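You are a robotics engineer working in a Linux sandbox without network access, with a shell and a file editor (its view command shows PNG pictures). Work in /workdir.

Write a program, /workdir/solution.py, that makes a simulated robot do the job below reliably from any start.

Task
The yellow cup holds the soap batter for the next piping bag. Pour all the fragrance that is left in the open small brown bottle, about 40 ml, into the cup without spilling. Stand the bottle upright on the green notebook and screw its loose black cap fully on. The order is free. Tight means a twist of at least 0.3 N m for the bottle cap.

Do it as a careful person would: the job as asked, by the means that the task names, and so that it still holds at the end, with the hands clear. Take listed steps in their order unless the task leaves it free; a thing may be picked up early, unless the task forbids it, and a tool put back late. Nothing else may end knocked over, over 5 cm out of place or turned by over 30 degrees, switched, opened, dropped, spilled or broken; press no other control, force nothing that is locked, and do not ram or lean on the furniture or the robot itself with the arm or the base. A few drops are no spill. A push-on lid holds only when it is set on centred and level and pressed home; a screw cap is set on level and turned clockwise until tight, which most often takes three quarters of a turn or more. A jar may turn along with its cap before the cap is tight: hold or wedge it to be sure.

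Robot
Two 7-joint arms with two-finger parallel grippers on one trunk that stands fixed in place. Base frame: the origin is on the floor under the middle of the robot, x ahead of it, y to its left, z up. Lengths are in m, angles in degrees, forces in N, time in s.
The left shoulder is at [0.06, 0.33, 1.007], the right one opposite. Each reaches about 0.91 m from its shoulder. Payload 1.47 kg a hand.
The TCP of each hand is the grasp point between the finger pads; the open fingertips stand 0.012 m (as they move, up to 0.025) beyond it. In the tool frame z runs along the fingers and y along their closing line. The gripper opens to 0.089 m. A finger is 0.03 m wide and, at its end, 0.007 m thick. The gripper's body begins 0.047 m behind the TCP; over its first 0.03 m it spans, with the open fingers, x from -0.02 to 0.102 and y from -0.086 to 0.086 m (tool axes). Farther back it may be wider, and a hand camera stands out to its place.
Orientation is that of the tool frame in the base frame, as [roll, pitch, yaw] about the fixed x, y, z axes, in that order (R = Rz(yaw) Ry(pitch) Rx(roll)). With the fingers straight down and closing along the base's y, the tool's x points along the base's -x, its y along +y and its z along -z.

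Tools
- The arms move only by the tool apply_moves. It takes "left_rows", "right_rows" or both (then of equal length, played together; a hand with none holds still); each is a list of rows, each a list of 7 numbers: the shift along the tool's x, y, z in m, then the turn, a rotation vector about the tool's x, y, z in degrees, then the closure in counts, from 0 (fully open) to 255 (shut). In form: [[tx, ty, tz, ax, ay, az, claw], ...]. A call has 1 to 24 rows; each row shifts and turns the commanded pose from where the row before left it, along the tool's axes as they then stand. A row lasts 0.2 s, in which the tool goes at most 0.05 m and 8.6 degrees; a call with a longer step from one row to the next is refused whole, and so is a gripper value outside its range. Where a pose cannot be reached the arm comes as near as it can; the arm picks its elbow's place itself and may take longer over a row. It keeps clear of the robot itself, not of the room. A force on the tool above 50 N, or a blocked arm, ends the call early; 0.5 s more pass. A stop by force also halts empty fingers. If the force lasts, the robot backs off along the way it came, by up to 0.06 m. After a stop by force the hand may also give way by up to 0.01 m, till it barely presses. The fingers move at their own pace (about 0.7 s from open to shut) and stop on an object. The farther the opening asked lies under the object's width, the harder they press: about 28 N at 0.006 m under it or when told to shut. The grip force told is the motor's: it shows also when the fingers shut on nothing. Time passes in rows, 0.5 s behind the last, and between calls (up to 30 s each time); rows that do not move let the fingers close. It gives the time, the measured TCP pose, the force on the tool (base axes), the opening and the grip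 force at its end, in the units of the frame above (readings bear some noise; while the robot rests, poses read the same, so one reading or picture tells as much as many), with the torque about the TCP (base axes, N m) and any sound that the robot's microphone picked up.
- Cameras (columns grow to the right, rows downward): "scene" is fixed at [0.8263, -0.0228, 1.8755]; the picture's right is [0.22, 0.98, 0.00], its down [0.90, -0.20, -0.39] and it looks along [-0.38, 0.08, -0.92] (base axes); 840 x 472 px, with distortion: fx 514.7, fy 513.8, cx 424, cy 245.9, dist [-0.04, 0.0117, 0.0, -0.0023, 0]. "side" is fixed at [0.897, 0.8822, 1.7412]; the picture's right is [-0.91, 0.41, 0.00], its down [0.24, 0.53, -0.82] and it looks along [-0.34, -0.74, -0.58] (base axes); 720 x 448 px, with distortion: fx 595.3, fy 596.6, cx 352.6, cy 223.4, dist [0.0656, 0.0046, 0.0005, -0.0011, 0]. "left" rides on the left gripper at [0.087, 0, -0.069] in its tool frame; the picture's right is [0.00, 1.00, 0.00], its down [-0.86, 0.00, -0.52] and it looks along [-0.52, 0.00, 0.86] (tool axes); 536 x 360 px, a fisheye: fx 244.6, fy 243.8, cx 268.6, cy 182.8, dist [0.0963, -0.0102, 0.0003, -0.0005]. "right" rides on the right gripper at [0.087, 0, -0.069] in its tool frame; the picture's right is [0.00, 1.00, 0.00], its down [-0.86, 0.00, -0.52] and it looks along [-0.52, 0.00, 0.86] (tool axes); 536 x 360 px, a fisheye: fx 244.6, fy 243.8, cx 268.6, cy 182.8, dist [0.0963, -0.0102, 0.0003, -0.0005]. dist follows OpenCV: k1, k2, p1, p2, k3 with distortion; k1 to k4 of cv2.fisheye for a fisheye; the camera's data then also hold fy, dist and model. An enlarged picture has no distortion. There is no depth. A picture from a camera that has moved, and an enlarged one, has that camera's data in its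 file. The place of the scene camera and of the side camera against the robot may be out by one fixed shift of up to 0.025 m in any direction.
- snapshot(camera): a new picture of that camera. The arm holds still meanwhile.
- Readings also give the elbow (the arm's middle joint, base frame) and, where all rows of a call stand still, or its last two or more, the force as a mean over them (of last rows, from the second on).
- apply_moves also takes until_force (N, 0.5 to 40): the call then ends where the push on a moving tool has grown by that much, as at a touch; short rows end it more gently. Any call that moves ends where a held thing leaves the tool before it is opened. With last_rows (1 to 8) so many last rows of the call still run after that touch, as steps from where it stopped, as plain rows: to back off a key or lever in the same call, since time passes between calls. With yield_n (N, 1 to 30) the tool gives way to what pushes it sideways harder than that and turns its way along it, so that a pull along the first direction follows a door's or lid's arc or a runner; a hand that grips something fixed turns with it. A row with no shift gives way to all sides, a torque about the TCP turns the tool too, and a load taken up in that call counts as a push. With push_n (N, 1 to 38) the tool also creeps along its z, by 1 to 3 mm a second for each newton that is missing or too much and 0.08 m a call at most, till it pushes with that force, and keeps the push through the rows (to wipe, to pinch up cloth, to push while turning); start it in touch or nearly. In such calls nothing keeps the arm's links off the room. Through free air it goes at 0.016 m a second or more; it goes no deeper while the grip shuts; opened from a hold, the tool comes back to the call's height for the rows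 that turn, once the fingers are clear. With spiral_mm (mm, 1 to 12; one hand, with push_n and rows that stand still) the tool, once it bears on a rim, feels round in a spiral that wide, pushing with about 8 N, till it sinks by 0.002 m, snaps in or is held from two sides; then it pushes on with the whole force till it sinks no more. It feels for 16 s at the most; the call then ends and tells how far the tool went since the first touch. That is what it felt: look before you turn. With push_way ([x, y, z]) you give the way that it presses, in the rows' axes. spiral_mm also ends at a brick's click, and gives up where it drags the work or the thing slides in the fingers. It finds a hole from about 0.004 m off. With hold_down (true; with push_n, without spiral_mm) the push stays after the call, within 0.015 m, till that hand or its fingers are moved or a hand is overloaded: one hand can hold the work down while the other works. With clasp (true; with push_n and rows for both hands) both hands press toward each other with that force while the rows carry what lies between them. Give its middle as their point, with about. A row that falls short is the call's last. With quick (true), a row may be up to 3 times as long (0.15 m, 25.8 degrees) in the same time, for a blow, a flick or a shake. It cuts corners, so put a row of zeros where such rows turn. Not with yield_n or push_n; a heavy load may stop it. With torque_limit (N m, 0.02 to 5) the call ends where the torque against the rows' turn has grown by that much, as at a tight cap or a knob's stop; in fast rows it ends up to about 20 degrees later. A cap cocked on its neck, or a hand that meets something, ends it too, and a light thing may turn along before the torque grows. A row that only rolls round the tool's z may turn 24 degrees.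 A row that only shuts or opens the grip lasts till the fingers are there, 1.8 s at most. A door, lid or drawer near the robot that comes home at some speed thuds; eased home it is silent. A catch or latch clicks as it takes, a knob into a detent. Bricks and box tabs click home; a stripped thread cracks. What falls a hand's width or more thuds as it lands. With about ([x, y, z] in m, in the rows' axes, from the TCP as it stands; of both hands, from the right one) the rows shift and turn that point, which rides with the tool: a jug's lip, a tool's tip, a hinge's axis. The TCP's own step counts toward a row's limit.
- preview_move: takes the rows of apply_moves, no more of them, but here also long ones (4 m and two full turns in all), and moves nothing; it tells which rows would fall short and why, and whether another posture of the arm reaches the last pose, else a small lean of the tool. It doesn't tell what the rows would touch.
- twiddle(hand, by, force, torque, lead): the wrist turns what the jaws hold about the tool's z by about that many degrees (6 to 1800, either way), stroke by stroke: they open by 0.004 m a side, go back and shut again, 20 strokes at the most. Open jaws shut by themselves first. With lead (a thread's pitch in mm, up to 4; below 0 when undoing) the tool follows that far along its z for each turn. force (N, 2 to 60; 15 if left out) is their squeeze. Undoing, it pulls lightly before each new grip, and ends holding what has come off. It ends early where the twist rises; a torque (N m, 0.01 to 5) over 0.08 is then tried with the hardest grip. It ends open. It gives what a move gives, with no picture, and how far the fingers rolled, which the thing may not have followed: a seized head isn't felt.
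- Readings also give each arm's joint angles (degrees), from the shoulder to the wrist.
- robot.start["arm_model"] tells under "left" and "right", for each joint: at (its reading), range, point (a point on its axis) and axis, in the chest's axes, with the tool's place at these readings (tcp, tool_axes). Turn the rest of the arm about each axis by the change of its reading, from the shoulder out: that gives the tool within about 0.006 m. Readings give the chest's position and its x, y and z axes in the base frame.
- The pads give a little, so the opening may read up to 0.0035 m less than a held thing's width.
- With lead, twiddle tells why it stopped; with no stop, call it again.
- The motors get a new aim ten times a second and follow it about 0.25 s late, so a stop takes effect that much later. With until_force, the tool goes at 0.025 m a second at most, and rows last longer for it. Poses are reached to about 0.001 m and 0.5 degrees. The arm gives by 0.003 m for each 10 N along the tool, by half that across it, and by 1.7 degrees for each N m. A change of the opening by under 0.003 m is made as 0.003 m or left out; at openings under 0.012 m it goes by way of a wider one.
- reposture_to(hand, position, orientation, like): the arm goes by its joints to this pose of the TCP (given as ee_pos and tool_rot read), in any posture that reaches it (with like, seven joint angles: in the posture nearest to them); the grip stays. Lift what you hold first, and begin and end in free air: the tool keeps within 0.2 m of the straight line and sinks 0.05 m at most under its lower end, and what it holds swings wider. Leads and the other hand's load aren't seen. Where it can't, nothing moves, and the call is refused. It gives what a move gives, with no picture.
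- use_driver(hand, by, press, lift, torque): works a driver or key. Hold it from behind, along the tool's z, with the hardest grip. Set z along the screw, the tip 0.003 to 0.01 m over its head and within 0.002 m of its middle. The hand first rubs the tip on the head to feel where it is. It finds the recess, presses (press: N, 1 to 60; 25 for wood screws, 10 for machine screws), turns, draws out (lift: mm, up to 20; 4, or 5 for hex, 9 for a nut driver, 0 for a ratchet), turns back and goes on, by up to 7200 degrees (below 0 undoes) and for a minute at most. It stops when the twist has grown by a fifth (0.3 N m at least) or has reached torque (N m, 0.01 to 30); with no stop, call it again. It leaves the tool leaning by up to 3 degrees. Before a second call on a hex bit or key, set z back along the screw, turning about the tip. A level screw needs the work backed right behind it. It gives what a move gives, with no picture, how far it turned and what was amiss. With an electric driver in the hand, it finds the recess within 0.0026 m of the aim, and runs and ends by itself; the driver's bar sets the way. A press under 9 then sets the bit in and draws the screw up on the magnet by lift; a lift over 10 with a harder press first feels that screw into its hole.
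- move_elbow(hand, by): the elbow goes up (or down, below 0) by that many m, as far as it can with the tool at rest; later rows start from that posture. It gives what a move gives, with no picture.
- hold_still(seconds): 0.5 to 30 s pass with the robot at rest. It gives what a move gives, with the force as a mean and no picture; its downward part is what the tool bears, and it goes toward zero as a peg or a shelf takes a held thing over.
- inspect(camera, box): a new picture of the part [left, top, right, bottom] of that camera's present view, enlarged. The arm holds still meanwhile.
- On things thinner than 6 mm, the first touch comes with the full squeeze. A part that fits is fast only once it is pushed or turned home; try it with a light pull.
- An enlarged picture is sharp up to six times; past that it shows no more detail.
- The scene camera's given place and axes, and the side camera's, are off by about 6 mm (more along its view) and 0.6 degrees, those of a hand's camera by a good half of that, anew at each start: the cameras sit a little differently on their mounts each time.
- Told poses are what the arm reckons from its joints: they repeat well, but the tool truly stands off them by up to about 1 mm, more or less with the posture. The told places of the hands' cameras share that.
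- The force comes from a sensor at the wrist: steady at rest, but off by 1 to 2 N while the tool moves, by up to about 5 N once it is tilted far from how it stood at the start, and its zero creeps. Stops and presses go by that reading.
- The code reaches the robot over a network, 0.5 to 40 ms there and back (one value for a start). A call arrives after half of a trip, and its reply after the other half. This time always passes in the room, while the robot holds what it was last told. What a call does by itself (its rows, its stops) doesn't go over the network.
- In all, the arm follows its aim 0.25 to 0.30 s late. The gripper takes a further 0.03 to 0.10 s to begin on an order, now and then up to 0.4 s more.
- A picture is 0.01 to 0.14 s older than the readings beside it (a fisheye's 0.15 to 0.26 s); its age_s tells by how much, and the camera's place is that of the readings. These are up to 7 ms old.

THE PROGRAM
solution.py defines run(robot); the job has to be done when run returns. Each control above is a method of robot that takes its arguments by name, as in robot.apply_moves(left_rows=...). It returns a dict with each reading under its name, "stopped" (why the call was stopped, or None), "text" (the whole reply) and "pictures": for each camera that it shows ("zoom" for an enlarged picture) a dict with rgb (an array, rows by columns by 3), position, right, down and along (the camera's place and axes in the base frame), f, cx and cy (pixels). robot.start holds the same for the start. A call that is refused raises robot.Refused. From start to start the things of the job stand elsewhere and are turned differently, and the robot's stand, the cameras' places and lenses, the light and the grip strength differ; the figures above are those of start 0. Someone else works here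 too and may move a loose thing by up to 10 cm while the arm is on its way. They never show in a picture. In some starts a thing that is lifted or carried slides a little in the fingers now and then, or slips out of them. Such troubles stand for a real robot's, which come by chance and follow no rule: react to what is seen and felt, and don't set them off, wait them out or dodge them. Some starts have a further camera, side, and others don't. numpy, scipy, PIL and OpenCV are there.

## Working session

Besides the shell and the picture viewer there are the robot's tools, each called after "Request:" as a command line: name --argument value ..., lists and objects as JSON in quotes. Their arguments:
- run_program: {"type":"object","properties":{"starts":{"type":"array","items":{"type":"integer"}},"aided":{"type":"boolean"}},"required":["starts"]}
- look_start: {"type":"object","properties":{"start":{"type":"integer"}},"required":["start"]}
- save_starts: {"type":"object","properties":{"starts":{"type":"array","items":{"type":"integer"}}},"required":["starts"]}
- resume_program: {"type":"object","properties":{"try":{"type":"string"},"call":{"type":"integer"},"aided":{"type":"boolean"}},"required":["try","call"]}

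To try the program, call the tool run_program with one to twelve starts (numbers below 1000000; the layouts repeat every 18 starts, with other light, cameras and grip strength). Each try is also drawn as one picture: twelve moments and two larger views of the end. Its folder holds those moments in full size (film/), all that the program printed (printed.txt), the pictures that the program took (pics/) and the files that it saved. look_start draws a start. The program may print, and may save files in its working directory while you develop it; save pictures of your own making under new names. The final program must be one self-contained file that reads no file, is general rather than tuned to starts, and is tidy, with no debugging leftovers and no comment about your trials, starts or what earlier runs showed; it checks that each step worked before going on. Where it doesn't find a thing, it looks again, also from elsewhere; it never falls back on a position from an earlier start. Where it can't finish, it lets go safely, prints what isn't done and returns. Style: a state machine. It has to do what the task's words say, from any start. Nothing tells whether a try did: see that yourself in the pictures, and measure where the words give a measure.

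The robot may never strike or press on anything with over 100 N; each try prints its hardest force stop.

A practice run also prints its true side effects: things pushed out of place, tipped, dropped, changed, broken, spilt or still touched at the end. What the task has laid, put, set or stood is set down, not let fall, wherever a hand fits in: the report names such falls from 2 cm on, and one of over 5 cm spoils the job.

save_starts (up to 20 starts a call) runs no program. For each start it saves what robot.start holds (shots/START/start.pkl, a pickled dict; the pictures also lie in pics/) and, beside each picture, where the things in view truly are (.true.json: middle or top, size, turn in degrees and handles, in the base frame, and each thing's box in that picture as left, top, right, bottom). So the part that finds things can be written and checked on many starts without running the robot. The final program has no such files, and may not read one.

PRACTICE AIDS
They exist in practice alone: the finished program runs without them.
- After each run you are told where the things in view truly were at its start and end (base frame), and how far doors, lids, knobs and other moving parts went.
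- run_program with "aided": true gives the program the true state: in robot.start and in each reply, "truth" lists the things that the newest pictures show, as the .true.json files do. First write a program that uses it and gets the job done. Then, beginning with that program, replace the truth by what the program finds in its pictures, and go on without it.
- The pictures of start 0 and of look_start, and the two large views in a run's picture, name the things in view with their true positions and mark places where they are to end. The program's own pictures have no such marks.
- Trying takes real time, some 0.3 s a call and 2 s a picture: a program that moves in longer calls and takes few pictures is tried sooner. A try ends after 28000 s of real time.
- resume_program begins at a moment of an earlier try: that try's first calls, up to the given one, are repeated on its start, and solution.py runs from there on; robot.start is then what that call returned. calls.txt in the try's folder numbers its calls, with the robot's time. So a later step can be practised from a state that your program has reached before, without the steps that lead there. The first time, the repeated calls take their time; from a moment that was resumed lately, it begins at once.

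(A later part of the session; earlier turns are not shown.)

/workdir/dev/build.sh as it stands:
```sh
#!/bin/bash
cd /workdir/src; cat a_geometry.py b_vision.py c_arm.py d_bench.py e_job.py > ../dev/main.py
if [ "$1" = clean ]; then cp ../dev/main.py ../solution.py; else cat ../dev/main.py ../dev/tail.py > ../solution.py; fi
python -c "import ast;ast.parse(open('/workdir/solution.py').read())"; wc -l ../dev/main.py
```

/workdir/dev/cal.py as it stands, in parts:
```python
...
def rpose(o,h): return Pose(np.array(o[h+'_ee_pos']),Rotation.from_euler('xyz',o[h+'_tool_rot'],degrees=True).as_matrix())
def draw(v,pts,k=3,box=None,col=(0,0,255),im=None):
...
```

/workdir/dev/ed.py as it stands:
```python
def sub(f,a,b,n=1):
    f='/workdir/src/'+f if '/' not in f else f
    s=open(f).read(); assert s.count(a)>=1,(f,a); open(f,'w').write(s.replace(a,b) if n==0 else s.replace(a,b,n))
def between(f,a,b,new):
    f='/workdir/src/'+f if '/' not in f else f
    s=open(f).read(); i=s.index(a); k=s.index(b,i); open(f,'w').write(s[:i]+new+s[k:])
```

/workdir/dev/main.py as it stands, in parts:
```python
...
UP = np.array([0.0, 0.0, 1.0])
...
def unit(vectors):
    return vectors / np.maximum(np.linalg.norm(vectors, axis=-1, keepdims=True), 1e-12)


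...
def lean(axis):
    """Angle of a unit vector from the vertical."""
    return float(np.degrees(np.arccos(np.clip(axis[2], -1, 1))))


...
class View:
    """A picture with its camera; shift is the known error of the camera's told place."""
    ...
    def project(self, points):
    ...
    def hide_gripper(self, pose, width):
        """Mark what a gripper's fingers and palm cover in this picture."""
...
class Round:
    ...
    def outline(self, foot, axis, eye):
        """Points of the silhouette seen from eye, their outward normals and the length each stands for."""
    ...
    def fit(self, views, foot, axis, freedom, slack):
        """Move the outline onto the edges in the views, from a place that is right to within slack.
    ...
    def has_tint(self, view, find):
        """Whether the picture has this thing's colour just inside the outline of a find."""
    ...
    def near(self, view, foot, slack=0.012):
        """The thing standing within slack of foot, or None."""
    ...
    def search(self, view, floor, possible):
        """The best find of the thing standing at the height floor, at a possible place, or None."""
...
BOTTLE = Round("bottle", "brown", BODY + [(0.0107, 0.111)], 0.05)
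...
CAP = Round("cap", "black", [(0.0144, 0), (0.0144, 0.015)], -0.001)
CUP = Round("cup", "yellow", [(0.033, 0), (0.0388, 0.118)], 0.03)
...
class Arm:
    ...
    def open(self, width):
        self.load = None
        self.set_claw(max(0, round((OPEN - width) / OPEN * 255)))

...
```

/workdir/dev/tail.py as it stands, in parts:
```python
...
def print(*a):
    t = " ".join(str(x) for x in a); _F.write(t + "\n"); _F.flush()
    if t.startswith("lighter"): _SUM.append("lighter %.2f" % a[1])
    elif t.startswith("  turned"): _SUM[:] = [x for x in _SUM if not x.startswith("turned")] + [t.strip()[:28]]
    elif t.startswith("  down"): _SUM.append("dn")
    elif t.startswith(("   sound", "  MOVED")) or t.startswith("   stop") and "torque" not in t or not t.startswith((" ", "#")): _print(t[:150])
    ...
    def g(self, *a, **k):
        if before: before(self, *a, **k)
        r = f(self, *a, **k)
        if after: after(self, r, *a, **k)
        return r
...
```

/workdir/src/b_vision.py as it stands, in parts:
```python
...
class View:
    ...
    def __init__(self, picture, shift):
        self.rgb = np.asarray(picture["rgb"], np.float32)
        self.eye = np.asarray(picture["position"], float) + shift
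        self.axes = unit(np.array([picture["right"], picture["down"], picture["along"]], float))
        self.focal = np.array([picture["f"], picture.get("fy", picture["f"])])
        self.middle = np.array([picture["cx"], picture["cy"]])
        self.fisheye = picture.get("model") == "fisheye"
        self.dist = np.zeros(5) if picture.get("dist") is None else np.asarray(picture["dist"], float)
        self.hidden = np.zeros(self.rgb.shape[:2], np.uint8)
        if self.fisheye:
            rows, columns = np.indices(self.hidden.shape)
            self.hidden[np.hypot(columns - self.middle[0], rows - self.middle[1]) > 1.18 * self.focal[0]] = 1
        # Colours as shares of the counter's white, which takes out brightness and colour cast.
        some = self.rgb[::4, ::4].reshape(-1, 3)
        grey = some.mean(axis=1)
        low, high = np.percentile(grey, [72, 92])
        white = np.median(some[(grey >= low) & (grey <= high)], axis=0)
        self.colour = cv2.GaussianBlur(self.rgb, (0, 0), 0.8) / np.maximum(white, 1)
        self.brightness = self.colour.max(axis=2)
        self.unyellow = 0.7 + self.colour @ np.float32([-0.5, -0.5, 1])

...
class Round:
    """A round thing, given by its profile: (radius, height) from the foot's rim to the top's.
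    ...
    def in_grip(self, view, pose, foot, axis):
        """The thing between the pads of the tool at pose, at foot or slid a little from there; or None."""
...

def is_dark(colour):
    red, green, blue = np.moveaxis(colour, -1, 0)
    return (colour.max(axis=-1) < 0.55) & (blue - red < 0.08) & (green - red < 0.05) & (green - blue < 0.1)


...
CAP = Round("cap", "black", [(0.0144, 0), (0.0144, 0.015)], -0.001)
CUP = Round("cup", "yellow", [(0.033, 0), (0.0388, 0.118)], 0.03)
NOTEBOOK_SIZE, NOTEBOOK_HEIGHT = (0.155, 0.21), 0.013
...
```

Request:
run_program --starts '[2,3,4,5,6,7]' --aided true

```text
start 2: the program ran to its end; ended at 298 s after 243 calls; force stops 0; side effects: none; picture: runs/024_start2/film.png
truly, at the start (base frame, m): fragrance bottle middle [0.633, 0.053, 0.956], turned 16.0 degrees; plastic cup middle [0.637, 0.31, 0.959], turned -178.0 degrees; notebook middle [0.582, -0.232, 0.906], turned -5.0 degrees; bottle cap middle [0.5, 0.05, 0.908], turned -90.0 degrees
truly, at the end (base frame, m): fragrance bottle middle [0.584, -0.238, 0.969], turned -14.0 degrees; plastic cup middle [0.637, 0.31, 0.959], turned -178.0 degrees; notebook middle [0.582, -0.232, 0.906], turned -4.0 degrees; silicone spatula middle [0.538, -0.58, 0.904], turned -6.0 degrees; teaspoon middle [0.58, -0.47, 0.907], turned -15.0 degrees; bottle cap middle [0.584, -0.238, 1.02], turned -88.0 degrees
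truly, parts that move: tare key slides from 0 (shut) to 2 (open) mm: -0 at the start, -0 to -0 on the way, -0 at the end; yellow clip bar turns from 0 (shut) to 60 (open) degrees: 52 at the start, 52 to 52 on the way, 52 at the end; yellow clip hook turns from 0 (shut) to 20 (open) degrees: -0 at the start, -0 to -0 on the way, -0 at the end
The job is done.
cpu 13 dn lighter 0.78 dn turned 353 [1.013, 1.029] 0 dn

start 3: the program ran to its end; ended at 304 s after 237 calls; force stops 0; side effects: none; picture: runs/024_start3/film.png
truly, at the start (base frame, m): fragrance bottle middle [0.763, 0.052, 0.956], turned 107.0 degrees; plastic cup middle [0.666, 0.301, 0.959], turned 48.0 degrees; notebook middle [0.534, -0.226, 0.906], turned -51.0 degrees; bottle cap middle [0.55, 0.05, 0.908], turned -90.0 degrees
truly, at the end (base frame, m): fragrance bottle middle [0.539, -0.233, 0.969], turned 62.0 degrees; plastic cup middle [0.666, 0.301, 0.959], turned 48.0 degrees; notebook middle [0.534, -0.226, 0.906], turned -51.0 degrees; bottle cap middle [0.539, -0.233, 1.02], turned -85.0 degrees; silicone spatula middle [0.588, -0.58, 0.904], turned -6.0 degrees; teaspoon middle [0.63, -0.47, 0.907], turned -15.0 degrees
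truly, parts that move: tare key slides from 0 (shut) to 2 (open) mm: -0 at the start, -0 to -0 on the way, -0 at the end; yellow clip bar turns from 0 (shut) to 60 (open) degrees: 52 at the start, 52 to 52 on the way, 52 at the end; yellow clip hook turns from 0 (shut) to 20 (open) degrees: -0 at the start, -0 to -0 on the way, -0 at the end
   stop 170 stopped in row 5 (right hand): it sank and bears again, or is held from two sides; the com
The job is done.
cpu 12 lighter 0.30 dn turned 352 [1.012, 1.028] 0 dn

start 4: the program ran to its end; ended at 398 s after 307 calls; force stops 0; side effects: none; picture: runs/024_start4/film.png
truly, at the start (base frame, m): fragrance bottle middle [0.624, 0.016, 0.956], turned 159.0 degrees; plastic cup middle [0.575, 0.141, 0.959], turned 20.0 degrees; notebook middle [0.499, -0.324, 0.906], turned 8.0 degrees; bottle cap middle [0.45, 0.0, 0.908], turned -90.0 degrees
truly, at the end (base frame, m): fragrance bottle middle [0.502, -0.33, 0.969], turned 117.0 degrees; plastic cup middle [0.575, 0.141, 0.959], turned 20.0 degrees; notebook middle [0.499, -0.324, 0.906], turned 8.0 degrees; bottle cap middle [0.502, -0.33, 1.02], turned -72.0 degrees; teaspoon middle [0.53, -0.52, 0.907], turned -15.0 degrees; silicone spatula middle [0.487, -0.63, 0.904], turned -6.0 degrees
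truly, parts that move: yellow clip bar turns from 0 (shut) to 60 (open) degrees: 52 at the start, 52 to 52 on the way, 52 at the end; tare key slides from 0 (shut) to 2 (open) mm: -0 at the start, -0 to -0 on the way, -0 at the end; yellow clip hook turns from 0 (shut) to 20 (open) degrees: -0 at the start, -0 to -0 on the way, -0 at the end; top right unit drawer slides from 0 (shut) to 475 (open) mm: 0 at the start, 0 to 0 on the way, 0 at the end
seat_cap: the cap has slid to the very edge of the pads
   stop 231 stopped in row 5 (right hand): it sank and bears again, or is held from two sides; the com
The job is done.
cpu 18 lighter 0.57 dn dn dn dn turned 357 [1.012, 1.028] 0 dn

start 5: the program ran to its end; ended at 278 s after 221 calls; force stops 0; side effects: none; picture: runs/024_start5/film.png
truly, at the start (base frame, m): fragrance bottle middle [0.655, 0.026, 0.956], turned -178.0 degrees; plastic cup middle [0.666, 0.197, 0.959], turned -30.0 degrees; notebook middle [0.531, -0.137, 0.906], turned 99.0 degrees; bottle cap middle [0.55, 0.0, 0.908], turned -90.0 degrees
truly, at the end (base frame, m): fragrance bottle middle [0.53, -0.137, 0.969], turned 156.0 degrees; plastic cup middle [0.666, 0.197, 0.959], turned -30.0 degrees; notebook middle [0.531, -0.137, 0.906], turned 99.0 degrees; silicone spatula middle [0.588, -0.63, 0.904], turned -6.0 degrees; teaspoon middle [0.63, -0.52, 0.907], turned -15.0 degrees; bottle cap middle [0.53, -0.137, 1.02], turned -78.0 degrees
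truly, parts that move: tare key slides from 0 (shut) to 2 (open) mm: -0 at the start, -0 to -0 on the way, -0 at the end; yellow clip bar turns from 0 (shut) to 60 (open) degrees: 52 at the start, 52 to 52 on the way, 52 at the end; yellow clip hook turns from 0 (shut) to 20 (open) degrees: -0 at the start, -0 to -0 on the way, -0 at the end
   stop 154 stopped in row 5 (right hand): it sank and bears again, or is held from two sides; the com
The job is done.
cpu 11 lighter 0.33 dn turned 352 [1.012, 1.028] 0 dn

start 6: the program ran to its end; ended at 453 s after 365 calls; force stops 0; side effects: fragrance tipped; picture: runs/024_start6/film.png
truly, at the start (base frame, m): fragrance bottle middle [0.64, 0.126, 0.956], turned -167.0 degrees; plastic cup middle [0.591, 0.396, 0.959], turned -97.0 degrees; notebook middle [0.516, -0.147, 0.906], turned -3.0 degrees; bottle cap middle [0.5, 0.05, 0.908], turned -90.0 degrees
truly, at the end (base frame, m): fragrance bottle middle [0.485, -0.081, 0.936], turned -162.0 degrees; plastic cup middle [0.591, 0.396, 0.959], turned -97.0 degrees; notebook middle [0.516, -0.147, 0.906], turned -3.0 degrees; silicone spatula middle [0.537, -0.58, 0.904], turned -6.0 degrees; teaspoon middle [0.58, -0.47, 0.907], turned -15.0 degrees
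truly, parts that move: yellow clip bar turns from 0 (shut) to 60 (open) degrees: 52 at the start, 52 to 52 on the way, 52 at the end; tare key slides from 0 (shut) to 2 (open) mm: -0 at the start, -0 to -0 on the way, -0 at the end; yellow clip hook turns from 0 (shut) to 20 (open) degrees: -0 at the start, -0 to -0 on the way, -0 at the end; top left unit drawer slides from 0 (shut) to 475 (open) mm: 0 at the start, 0 to 0 on the way, 0 at the end
pour: the cup is not where it was seen
hold_bottle: the bottle is not where it was seen
survey: nowhere to be seen: bottle
survey: nowhere to be seen: bottle
take_bottle: the bottle is not where it was seen
take_bottle: the bottle is not where it was seen
survey: nowhere to be seen: bottle
take_bottle: the bottle is not where it was seen
survey: nowhere to be seen: bottle
survey: nowhere to be seen: bottle
take_bottle: the bottle is not where it was seen
take_bottle: the bottle is not where it was seen
Not done: screwing the cap tight; standing the bottle on the notebook.
cpu 48 dn lighter 0.53 dn dn

start 7: the program ran to its end; ended at 301 s after 236 calls; force stops 0; side effects: none; picture: runs/024_start7/film.png
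truly, at the start (base frame, m): fragrance bottle middle [0.63, 0.067, 0.956], turned -62.0 degrees; plastic cup middle [0.598, 0.305, 0.959], turned 89.0 degrees; notebook middle [0.566, -0.316, 0.906], turned -40.0 degrees; bottle cap middle [0.5, 0.0, 0.908], turned -90.0 degrees
truly, at the end (base frame, m): fragrance bottle middle [0.568, -0.313, 0.969], turned -97.0 degrees; plastic cup middle [0.598, 0.305, 0.959], turned 89.0 degrees; notebook middle [0.566, -0.316, 0.906], turned -40.0 degrees; bottle cap middle [0.568, -0.313, 1.02], turned -80.0 degrees; teaspoon middle [0.58, -0.52, 0.907], turned -15.0 degrees; silicone spatula middle [0.537, -0.63, 0.904], turned -6.0 degrees
truly, parts that move: yellow clip bar turns from 0 (shut) to 60 (open) degrees: 52 at the start, 52 to 52 on the way, 52 at the end; tare key slides from 0 (shut) to 2 (open) mm: -0 at the start, -0 to -0 on the way, -0 at the end; yellow clip hook turns from 0 (shut) to 20 (open) degrees: -0 at the start, -0 to -0 on the way, -0 at the end; top right unit drawer slides from 0 (shut) to 475 (open) mm: 0 at the start, 0 to 0 on the way, 0 at the end
   stop 169 stopped in row 5 (right hand): it sank and bears again, or is held from two sides; the com
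The job is done.
cpu 15 lighter 0.92 dn turned 352 [1.013, 1.029] 0 dn
```

```bash
cd /workdir; head -52 runs/024_start6/trace.txt | cut -c1-150; grep -A14 "# seat_cap" runs/024_start4/trace.txt | cut -c1-150 | head -20;  grep -h -A7 "# seat_cap" runs/024_start[357]/trace.txt | cut -c1-120
```

```text
# begin 0 t 0.0
# recover 0 t 0.0
# survey 4 t 15.7
# take_bottle 5 t 15.7
  confirm bottle err [-1.1  0.5  0.0] tilt 0
  confirm bottle err [-0.5 -0.2  0.0] tilt 0
  confirm bottle err [0.4 0.0 0.0] tilt 0
  height 0.9000 False [-2.0 -1.6 -1.4] 0.93
  confirm bottle err [ 0.2 -0.5  0.0] tilt 0
# carry_to_cup 26 t 33.6
  grip 29 l [-44.8   0.0  24.0] 20 err [ 0.2  0.3 -0.0] tilt 0 w 0.0476
# pour 42 t 48.7
pour: the cup is not where it was seen
# recover 44 t 50.0
  feel True z 0.9502 foot 0.8999
  down {'cup': [593, 404, 900], 'cap': [499, 47, 900], 'bottle': [507, 465, 900]}
# survey 52 t 61.4
# take_bottle 54 t 61.4
  confirm bottle err [-1.7 -0.1  0.0] tilt 0
  confirm bottle err [-0.1  0.6  0.0] tilt 0
  confirm bottle err [0.2 0.0 0.0] tilt 0
  height 0.8982 True [-2.0 -1.6 -1.4] 0.93
  confirm bottle err [ 0.0 -1.2 -1.8] tilt 0
# carry_to_cup 75 t 79.5
  grip 78 l [-44.4  -0.0  23.8] 20 err [-0.8 -1.0 -1.6] tilt 0 w 0.0471
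# pour 79 t 81.7
  confirm cup err [-0.1 -0.5 -1.8] tilt 0
lighter 0.5333333333333334
# carry_to_notebook 119 t 136.1
  feel True z 0.9614 foot 0.9115
  down {'cup': [591, 395, 898], 'cap': [499, 47, 898], 'bottle': [518, -153, 911]}
# recover 150 t 166.2
# survey 155 t 173.1
# take_cap 156 t 173.1
  confirm cap err [ 0.4 -2.0 -1.8] tilt 0
  confirm cap err [-0.3 -2.0 -1.8] tilt 0
  feel True z 0.9225 
  confirm cap err [-0.4 -2.4 -1.8] tilt 0
# carry_cap 175 t 191.8
# hold_bottle 177 t 198.0
hold_bottle: the bottle is not where it was seen
# recover 182 t 205.1
  feel True z 0.9258 foot 0.8982
  down {'bottle': [516, -157, 898], 'cup': [591, 394, 898], 'cap': [498, 46, 898]}
# survey 195 t 231.6
survey: nowhere to be seen: bottle
# recover 217 t 257.8
# survey 219 t 259.9
survey: nowhere to be seen: bottle
# recover 241 t 290.6
# survey 243 t 292.7
# take_bottle 245 t 292.7
# seat_cap 164 t 196.9
  grip 167 l [-45.4   0.0  20.0] 15 err [-1.0  0.3 -0.7] tilt 0 w 0.0467
  cap fit (array([10.9,  1.1,  1.5]), '0.85 0.62')
  grip 167 r [11.1  1.1 28.5] 90 err [ 8.1 -4.9 -4.7] tilt 1 w 0.0288
seat_cap: the cap has slid to the very edge of the pads
# recover 167 t 198.9
  feel True z 0.9613 foot 0.9123
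  down {'bottle': [504, -329, 912], 'cup': [577, 143, 899]}
  feel True z 0.9261 foot 0.8977
  down {'bottle': [504, -329, 912], 'cup': [577, 143, 899], 'cap': [446, -3, 899]}
# survey 184 t 232.6
# take_cap 185 t 232.6
  confirm cap err [-2.0  0.7 -0.7] tilt 0
  confirm cap err [-1.9  0.9 -0.7] tilt 0
  feel True z 0.9230 
--
# seat_cap 222 t 279.4
  grip 225 l [-45.3   0.0  20.0] 15 err [-1.7  0.8 -0.7] tilt 0 w 0.0467
  cap fit (array([-0.2,  1.3, -0.9]), '1.00 0.54')
  grip 225 r [-0.6  1.3 26.1] 90 err [-2.3  0.4  0.1] tilt 0 w 0.0285
# seat_cap 162 t 191.6
  grip 165 l [-44.9  -0.0  19.7] 15 err [ 0.2 -0.1  0.7] tilt 0 w 0.0476
  cap fit (array([-0.8, -1.3, -0.4]), '0.97 0.52')
  grip 165 r [-0.9 -1.3 25.3] 90 err [-0.7  2.1  0.4] tilt 0 w 0.0288
  feel True z 1.0510 foot 1.0257
   stop 170 stopped in row 5 (right hand): it sank and bears again, or is held from two sides; the com
# screw_cap 171 t 205.6
  turned 70 [1.015, 1.031] 0
--
# seat_cap 145 t 171.2
  grip 148 l [-45.8   0.0  19.7] 15 err [-1.0  0.7 -0.1] tilt 0 w 0.0468
  cap fit (array([ 2.4, -1.0,  0.1]), '0.95 0.56')
  grip 148 r [ 1.9 -1.0 26.3] 90 err [-1.6  1.6  0.2] tilt 0 w 0.0288
  feel True z 1.0511 foot 1.0247
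   stop 154 stopped in row 5 (right hand): it sank and bears again, or is held from two sides; the com
# screw_cap 155 t 182.4
  turned 70 [1.014, 1.031] 0
--
# seat_cap 161 t 190.9
  grip 164 l [-45.7   0.0  19.6] 15 err [ 0.3  0.9 -1.3] tilt 0 w 0.0456
  cap fit (array([-0.0, -1.5, -1.6]), '0.99 0.53')
  grip 164 r [-1.3 -1.5 25.8] 90 err [ 0.1  2.7 -0.3] tilt 0 w 0.0288
  feel True z 1.0509 foot 1.0251
   stop 169 stopped in row 5 (right hand): it sank and bears again, or is held from two sides; the com
# screw_cap 170 t 205.5
  turned 70 [1.015, 1.031] 0
```

View /workdir/runs/024_start6/film.png

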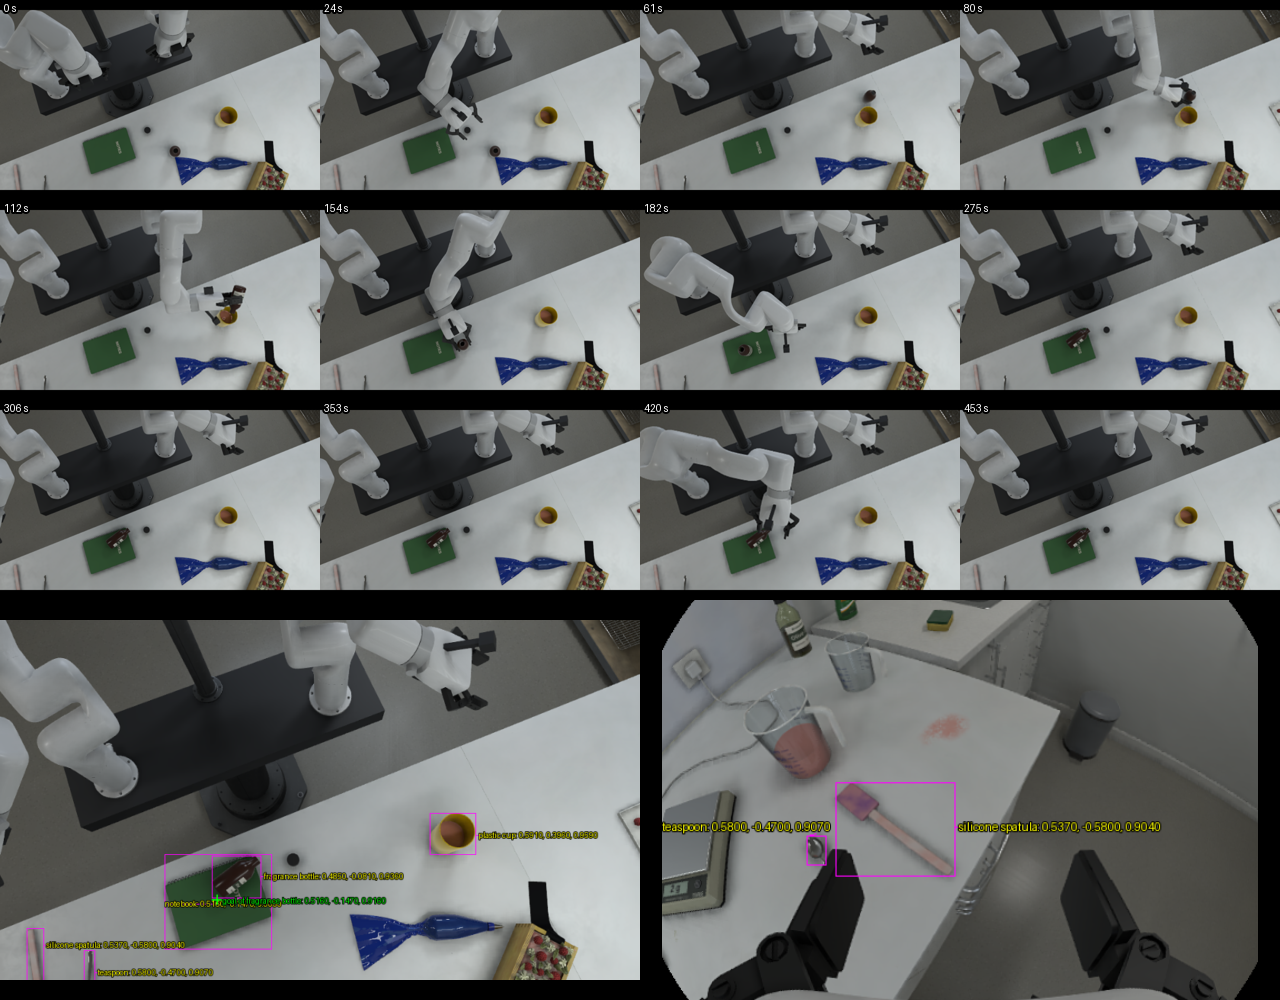

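```bash
cd /workdir/dev; cat > lg.py <<'EOF'
from main import *
import pickle,glob,sys
from cal import draw, rpose
np.set_printoptions(precision=1,suppress=True,linewidth=170)
def load(run):
    return {n:(c,rd,o) for n,c,rd,o in pickle.load(open(sorted(glob.glob('../runs/%s*'%run))[-1]+'/log.pkl','rb'))}
def view(L,n,mount=(0,0,0),shift=0):
    c,rd,o=L[n]
    if c in('left','right'):
        p=rpose(rd,c); v=View(o['pictures'][c],p.axes@np.array(mount)/1000); v.hide_gripper(p,rd[c+'_gripper_width'])
    else: v=View(o['pictures'][c],shift)
    return v
def true(L,n,name):
    h={'bottle':.056,'cup':.059,'cap':.008}[name]
    for m in sorted(L,reverse=True):
        if m<=n:
            for t in L[m][2].get('truth',[]):
                if t['name'].endswith(name): return np.array(t['centre'])-h*UP
def crop(im,v,p,k,r=110):
    u=np.int32(v.project(p)*k); im=cv2.copyMakeBorder(im,2*r,2*r,2*r,2*r,0); return im[u[1]+r:u[1]+3*r,u[0]+r:u[0]+3*r]
def sheet(ims,cols=2,W=700,H=470):
    out=[]
    for im in ims:
        s=min(W/im.shape[1],H/im.shape[0]); im=cv2.resize(im,None,fx=s,fy=s,interpolation=cv2.INTER_AREA); k=np.zeros((H,W,3),np.uint8); k[:im.shape[0],:im.shape[1]]=im[:H,:W]; out.append(k)
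    while len(out)%cols: out.append(out[0]*0)
    cv2.imwrite('../m0.png',np.vstack([np.hstack(out[i:i+cols]) for i in range(0,len(out),cols)]))
EOF
cat > q7.py <<'EOF'
from lg import *
L=load('024_start6'); print([(n,L[n][0]) for n in L if n<60 or 150<n<160]); ims=[]
v=view(L,44,(-2,-1.6,-1.4)); ft=true(L,44,'cup'); f=CUP.fit([v],ft,UP,np.eye(3,6)*[[.03],[.03],[.001]],.012); print(f,CUP.has_tint(v,f),CUP.near(v,np.array([.593,.404,.9]))); ims.append(draw(v,CUP.outline(ft,UP,v.eye)[0],2))
v=view(L,156); ft=true(L,156,'bottle'); 
f=BOTTLE.search(v,.898,within_work); print(f); g=BOTTLE.fit([v],f.foot+.013*UP,UP,np.eye(3,6)*[[.03],[.03],[.001]],.012); print(g,BOTTLE.has_tint(v,g),BOTTLE.near(v,f.foot+.013*UP))
ims.append(crop(draw(v,BOTTLE.outline(g.foot,UP,v.eye)[0],6),v,ft+.06*UP,6,200))
v=view(L,19,(-2,-1.6,-1.4)); ft=true(L,19,'bottle'); ims.append(draw(v,BOTTLE.outline(ft,UP,v.eye)[0],2))
L=load('024_start4'); v=view(L,167); rd=L[167][1]; q=rpose(rd,'right'); v.hide_gripper(q,rd['right_gripper_width'])
ims.append(draw(v,CAP.outline(q.place+q.axes@[0.011,0.001,0.0285],UP,v.eye)[0],2))
sheet(ims)
EOF
python q7.py; grep height ../runs/024_start4/trace.txt
```

```text
[(5, 'scene'), (10, 'left'), (11, 'scene'), (14, 'left'), (15, 'scene'), (19, 'left'), (20, 'scene'), (23, 'left'), (29, 'left'), (30, 'scene'), (33, 'left'), (34, 'scene'), (37, 'left'), (38, 'scene'), (41, 'left'), (42, 'scene'), (44, 'left'), (53, 'scene'), (54, 'side'), (59, 'left'), (156, 'scene')]
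Find(foot=array([0.6, 0.4, 0.9]), axis=array([0., 0., 1.]), match=0.8073287783674898, seen=0.4425071839072243) True None
Find(foot=array([ 0.5, -0.2,  0.9]), axis=array([0., 0., 1.]), match=0.8256537242286672, seen=1.0)
Find(foot=array([ 0.5, -0.1,  0.9]), axis=array([0., 0., 1.]), match=0.40361606382941073, seen=1.0) True None
  height 0.8993 True [-4.1 -0.3  2.3] 0.92
```

View /workdir/m0.png

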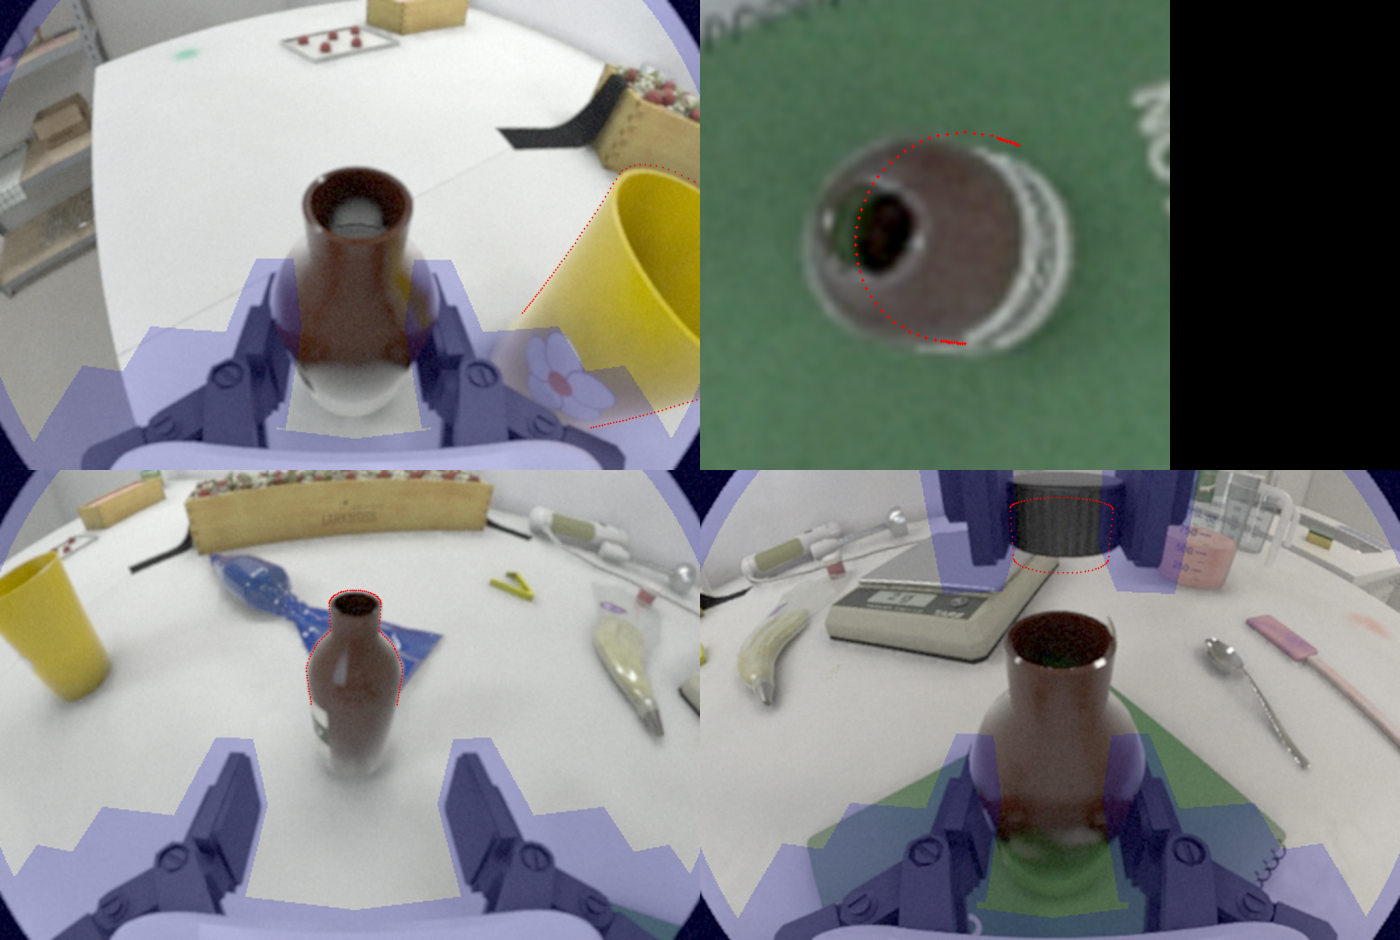

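```bash
cd /workdir/dev; cat > e.py <<'EOF'
from ed import *
sub('b_vision.py','''        self.brightness = self.colour.max(axis=2)
''','''        # Dark things show against what is bright, and also against what is green or blue.
        coolness = np.maximum(self.colour[..., 1:].max(axis=2) - self.colour[..., 0] - 0.02, 0)
        self.brightness = self.colour.max(axis=2) + np.minimum(2.5 * coolness, 0.4)
''')
EOF
python e.py; ./build.sh; cat > q7.py <<'EOF'
from lg import *
L=load('024_start6'); ims=[]
v=view(L,156); ft=true(L,156,'bottle'); 
f=BOTTLE.search(v,.898,within_work); print(f.foot*1000,f.match); g=BOTTLE.near(v,f.foot+.013*UP); print(g.foot*1000,g.match,ft*1000)
ims.append(crop(draw(v,BOTTLE.outline(g.foot,UP,v.eye)[0],6),v,ft+.06*UP,6,200))
ims.append(crop(cv2.resize(np.uint8(np.clip(v.brightness*220,0,255))[...,None].repeat(3,2),None,fx=6,fy=6),v,ft+.06*UP,6,200))
L=load('024_start4'); v=view(L,167,(-4.1,-.3,2.3)); rd=L[167][1]; q=rpose(rd,'right'); v.hide_gripper(q,rd['right_gripper_width'])
ft=q.place+q.axes@[0.0002,0,0.027]; across, closing, along = q.axes.T
freedom = np.array([[*0.012 * across, 0, 0, 0], [*0.012 * along, 0, 0, 0], [*0.001 * closing, 0, 0, 0],[0, 0, 0, *0.03 * closing]])
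for s in (0,.007,-.007):
    f=CAP.fit([v],ft+s*across,UP,freedom,.005); print((f.foot-ft)@q.axes*1000,lean(f.axis),f.match,f.seen)
    if s>=0: ims.append(crop(draw(v,CAP.outline(f.foot,f.axis,v.eye)[0],5),v,ft,5,250))
sheet(ims)
EOF
python q7.py
```

```text
1390 ../dev/main.py
[ 516.  -159.5  898. ] 1.0
[ 518.2 -156.5  911. ] 1.0 [ 519. -153.  913.]
[9.9 1.2 1.3] 1.3319077295534472 0.8627365973644158 0.6216455437702821
[10.3  1.2  1.4] 1.1559718671930308 0.8627541510398606 0.6216567272090584
[9.8 1.2 1.3] 1.380332512519129 0.8531162676382892 0.621599336429274
```

View /workdir/m0.png

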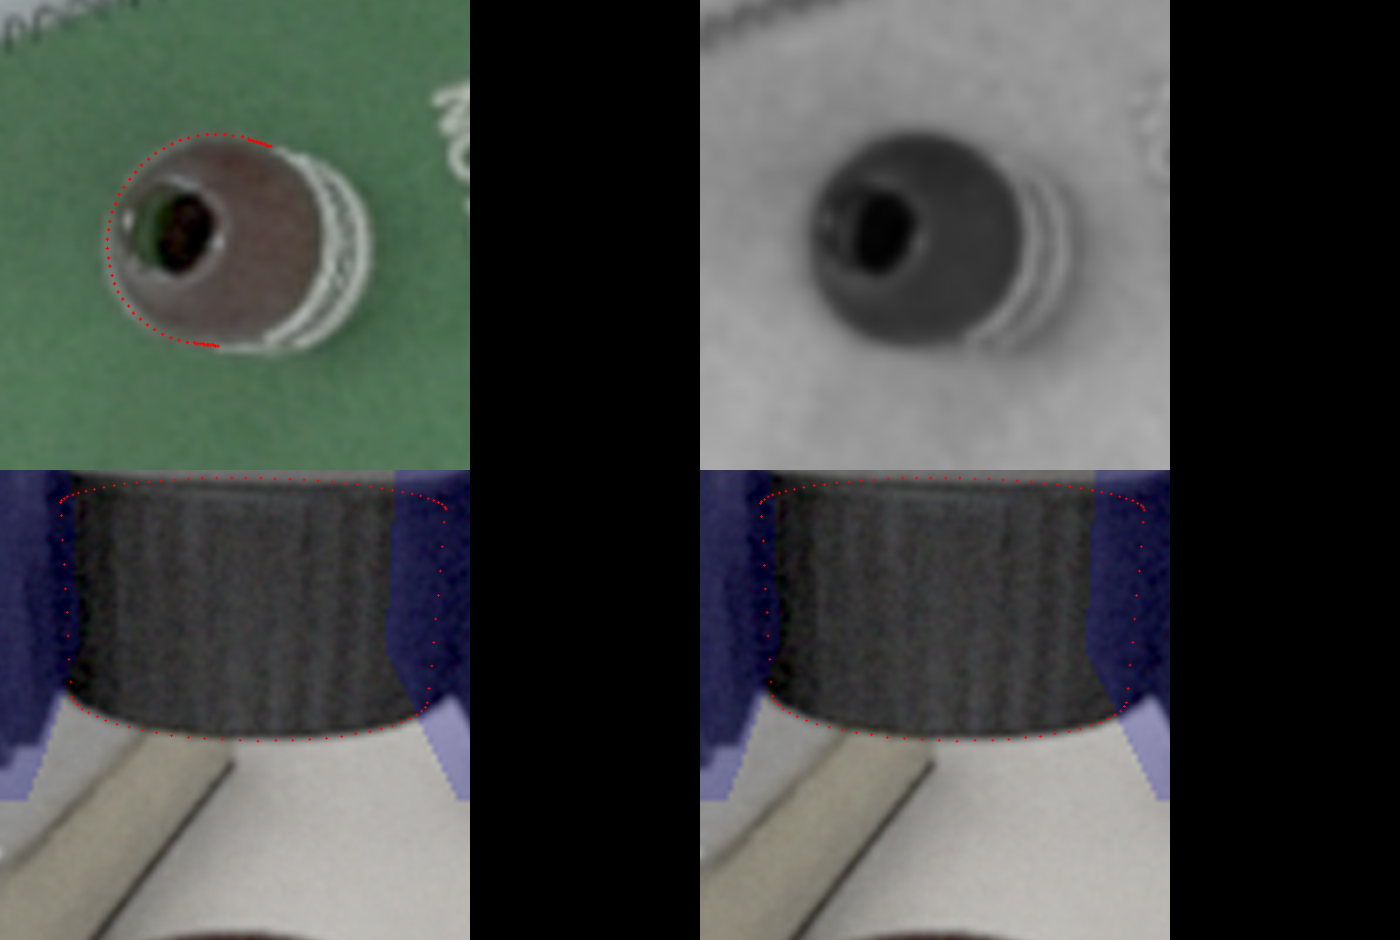

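```bash
cd /workdir/dev; cat > e.py <<'EOF'
from ed import *
sub('b_vision.py','''def is_dark(colour):''','''class HeldCap(Round):
    """The cap seen from nearly level: its top then shines, so the near rim of the top is an edge as well."""

    def outline(self, foot, axis, eye):
        side = unit(np.cross(axis, eye - foot))
        angles = np.radians(np.arange(-60, 61, 5))[:, None]
        out = np.cross(side, axis) * np.cos(angles) + side * np.sin(angles)
        points = foot + self.height * axis + self.radius * out
        rim = points, unit(np.cross(np.cross(axis, out), points - eye)), np.full(len(points), self.radius / 11.5)
        return tuple(map(np.concatenate, zip(super().outline(foot, axis, eye), rim)))


def is_dark(colour):''')
sub('b_vision.py','''CUP = Round(''','''HELD_CAP = HeldCap("cap", "black", CAP.profile, -0.001)
CUP = Round(''')
EOF
python e.py; ./build.sh; cat > q7.py <<'EOF'
from lg import *
import re
ims=[]
for run in sorted(glob.glob('../runs/024*')):
    tr=open(run+'/trace.txt').read(); L=load(run[8:]); mount=np.array(re.findall(r'height.*\[(.*)\]',tr)[0].split(),float)
    for n in map(int,re.findall(r'grip (\d+) r',tr)):
        v=view(L,n,mount); rd=L[n][1]; q=rpose(rd,'right'); v.hide_gripper(q,rd['right_gripper_width'])
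        ft=q.place+q.axes@[0,0,0.0265]; p,nn,l=HELD_CAP.outline(ft,UP,v.eye); assert nn[-1,2]>0
        out=run[8:]
        for s in ([0,0,0],[.006,0,-.007],[-.006,0,-.007],[-.008,0,0]):
            f=HELD_CAP.in_grip(v,q,ft+q.axes@s,UP); out+=' | %s %.2f'%((f.foot-ft)@q.axes*1000,f.match) if f else ' | None'
        print(out,'%.1f'%lean(f.axis))
        ims.append(crop(draw(v,HELD_CAP.outline(f.foot,f.axis,v.eye)[0],4),v,ft+.01*UP,4,200))
sheet(ims,3,400,400)
EOF
python q7.py
```

```text
1403 ../dev/main.py
024_start2 | [-5.8  1.8  4.2] 0.96 | None | [-5.9  1.8  4.1] 0.96 | [-5.8  1.8  4.2] 0.97 2.4
024_start3 | [-3.5 -1.  -2. ] 0.96 | [-3.5 -1.  -2. ] 0.94 | [-3.5 -1.  -2. ] 0.94 | [-3.5 -1.  -2. ] 0.94 1.0
024_start4 | [-2.6  1.  -3. ] 0.94 | [-2.5  1.  -3. ] 0.94 | [-2.5  1.  -3. ] 0.93 | [-2.5  1.  -3. ] 0.94 0.3
024_start4 | [-3.2  1.1 -1. ] 0.97 | [-2.5  0.1  0.8] 0.68 | [-3.2  1.1 -1. ] 0.97 | [-3.2  1.1 -1. ] 0.97 1.1
024_start5 | [-1.3 -0.4 -1.1] 0.89 | [-1.3 -0.4 -1.1] 0.92 | [-1.4 -0.4 -1.1] 0.93 | [-1.4 -0.4 -1.1] 0.93 1.2
024_start7 | [-4.3 -1.2 -1.5] 0.94 | [-4.2 -1.2 -1.5] 0.94 | [-4.3 -1.1 -1.5] 0.94 | [-4.3 -1.1 -1.5] 0.92 1.2
```

View /workdir/m0.png

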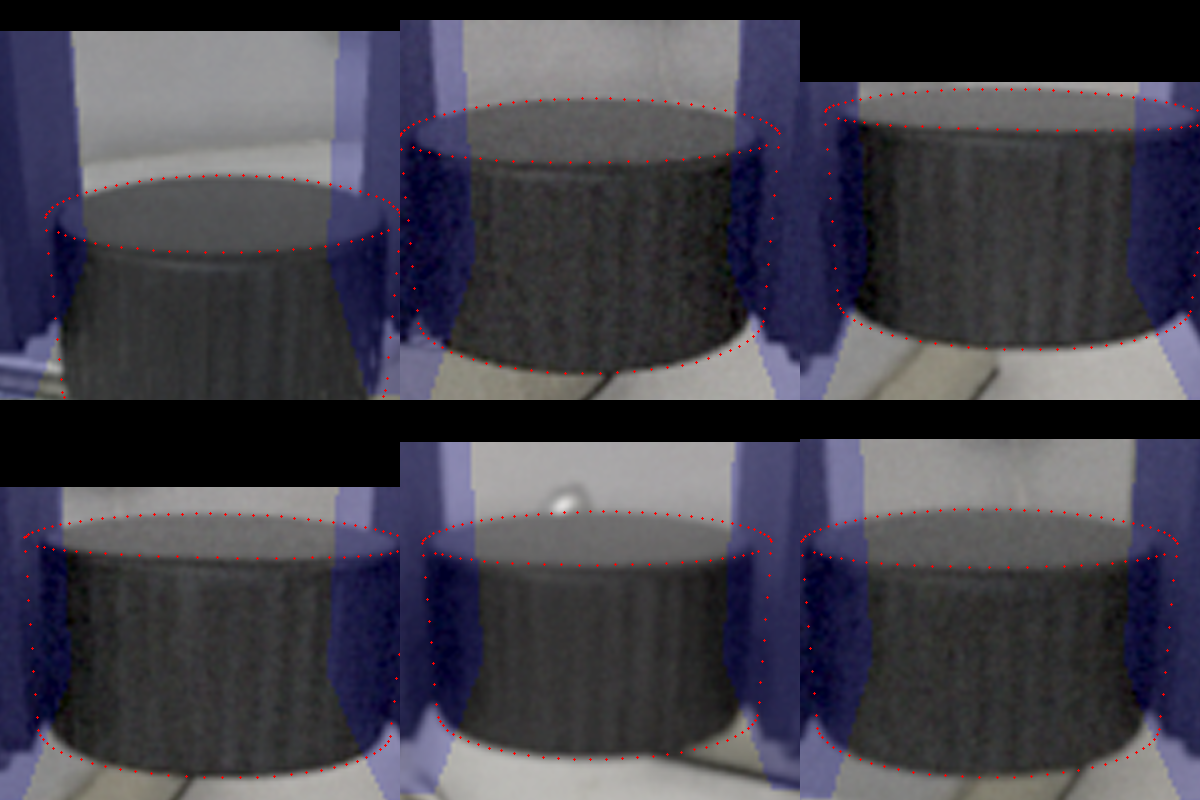

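```bash
cd /workdir/dev; cat > e.py <<'EOF'
from ed import *
sub('b_vision.py','''points = foot + self.height * axis + self.radius * out''','''points = foot + self.height * axis + self.profile[-1, 0] * out''')
EOF
python e.py; ./build.sh; cat > q7.py <<'EOF'
from lg import *
import re
S=[]
for run in sorted(glob.glob('../runs/024*')):
    tr=open(run+'/trace.txt').read(); L=load(run[8:]); mount=np.array(re.findall(r'height.*\[(.*)\]',tr)[0].split(),float)
    for n in map(int,re.findall(r'grip (\d+) r',tr)):
        v=view(L,n,mount); rd=L[n][1]; q=rpose(rd,'right'); v.hide_gripper(q,rd['right_gripper_width']); p=rpose(rd,'left')
        tb=true(L,n,'bottle'); b=BOTTLE.in_grip(v,p,tb,UP); S.append((v,q,true(L,n,'cap'),b.foot+b.axis*.111-tb-.111*UP)); print(run[8:],S[-1][3]@q.axes*1000,b.match,lean(b.axis))
for prof in ([(0.0144,0),(0.0144,0.015)],[(0.0143,0),(0.0143,0.0146),(0.0133,0.0158)],[(0.0143,0),(0.0143,0.0146),(0.0135,0.0155)],[(0.0144,0),(0.0144,0.015),(0.0136,0.016)]):
    H=HeldCap('cap','black',prof,-.001); print(prof)
    for v,q,tc,eb in S:
        f=H.in_grip(v,q,tc,UP); print('  ',(f.foot-tc)@q.axes*1000,(f.foot-tc-eb)@q.axes*1000,'%.2f %.1f'%(f.match,lean(f.axis)))
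EOF
python q7.py
```

```text
1403 ../dev/main.py
024_start2 [-0.9  2.3 -0.9] 0.7275251756349719 0.46588703437085144
024_start3 [ 0.  -1.5 -1.2] 0.7572809762752861 0.08282822549823794
024_start4 [-1.7  1.2 -0.5] 0.6685218138322079 0.48229822094839747
024_start4 [-2.2  1.1 -0.5] 0.7122575312695034 1.0415917157437768
024_start5 [-1.2 -1.4 -0.4] 0.7045911761823006 0.42000394695668075
024_start7 [-0.3 -2.  -0.5] 0.7713890157208162 0.47235254409468735
[(0.0144, 0), (0.0144, 0.015)]
   [-3.5  2.  -1.2] [-2.6 -0.3 -0.3] 0.96 2.4
   [-4.1 -1.2 -1.2] [-4.1  0.2 -0.1] 0.94 1.0
   [-3.6  0.   1.6] [-1.9 -1.2  2.1] 0.83 6.7
   [-4.6  0.8 -0.7] [-2.4 -0.3 -0.2] 0.97 1.0
   [-5.2 -0.5 -1.2] [-4.   0.9 -0.8] 0.91 1.1
   [-4.3 -1.5 -0.6] [-4.   0.5 -0.1] 0.90 1.1
[(0.0143, 0), (0.0143, 0.0146), (0.0133, 0.0158)]
   [-0.4  1.6  0.3] [ 0.5 -0.7  1.3] 1.00 0.7
   [-0.1 -1.6  0.3] [-0.1 -0.1  1.5] 1.00 0.4
   [0.2 0.1 2.8] [ 1.9 -1.1  3.3] 0.71 6.1
   [-0.8  0.8  0.6] [ 1.3 -0.3  1.1] 1.00 0.0
   [-0.5 -1.   0.4] [0.7 0.4 0.8] 0.97 0.3
   [ 0.2 -2.2  1. ] [ 0.4 -0.2  1.5] 0.98 0.2
[(0.0143, 0), (0.0143, 0.0146), (0.0135, 0.0155)]
   [-1.5  1.7 -0.2] [-0.6 -0.6  0.7] 1.00 1.1
   [-1.5 -1.5 -0.2] [-1.5 -0.   1. ] 0.97 0.0
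   [-1.2  0.1  2.4] [ 0.5 -1.2  2.8] 0.77 6.4
   [-2.2  0.8  0.1] [-0.1 -0.3  0.7] 1.00 0.2
   [-2.  -0.9 -0.1] [-0.7  0.5  0.3] 0.96 0.1
   [-1.3 -2.1  0.4] [-1.1 -0.1  0.9] 0.97 0.1
[(0.0144, 0), (0.0144, 0.015), (0.0136, 0.016)]
   [0.4 1.6 0.7] [ 1.3 -0.7  1.7] 1.00 0.9
   [ 0.8 -1.6  0.7] [ 0.8 -0.2  1.9] 1.00 0.3
   [0.6 0.7 1.3] [ 2.3 -0.6  1.8] 0.94 0.5
   [-0.   0.8  0.9] [ 2.2 -0.3  1.5] 0.98 0.1
   [ 0.4 -0.9  0.8] [1.6 0.4 1.2] 0.95 0.2
   [ 1.  -2.2  1.4] [ 1.3 -0.1  1.9] 1.00 0.1
```

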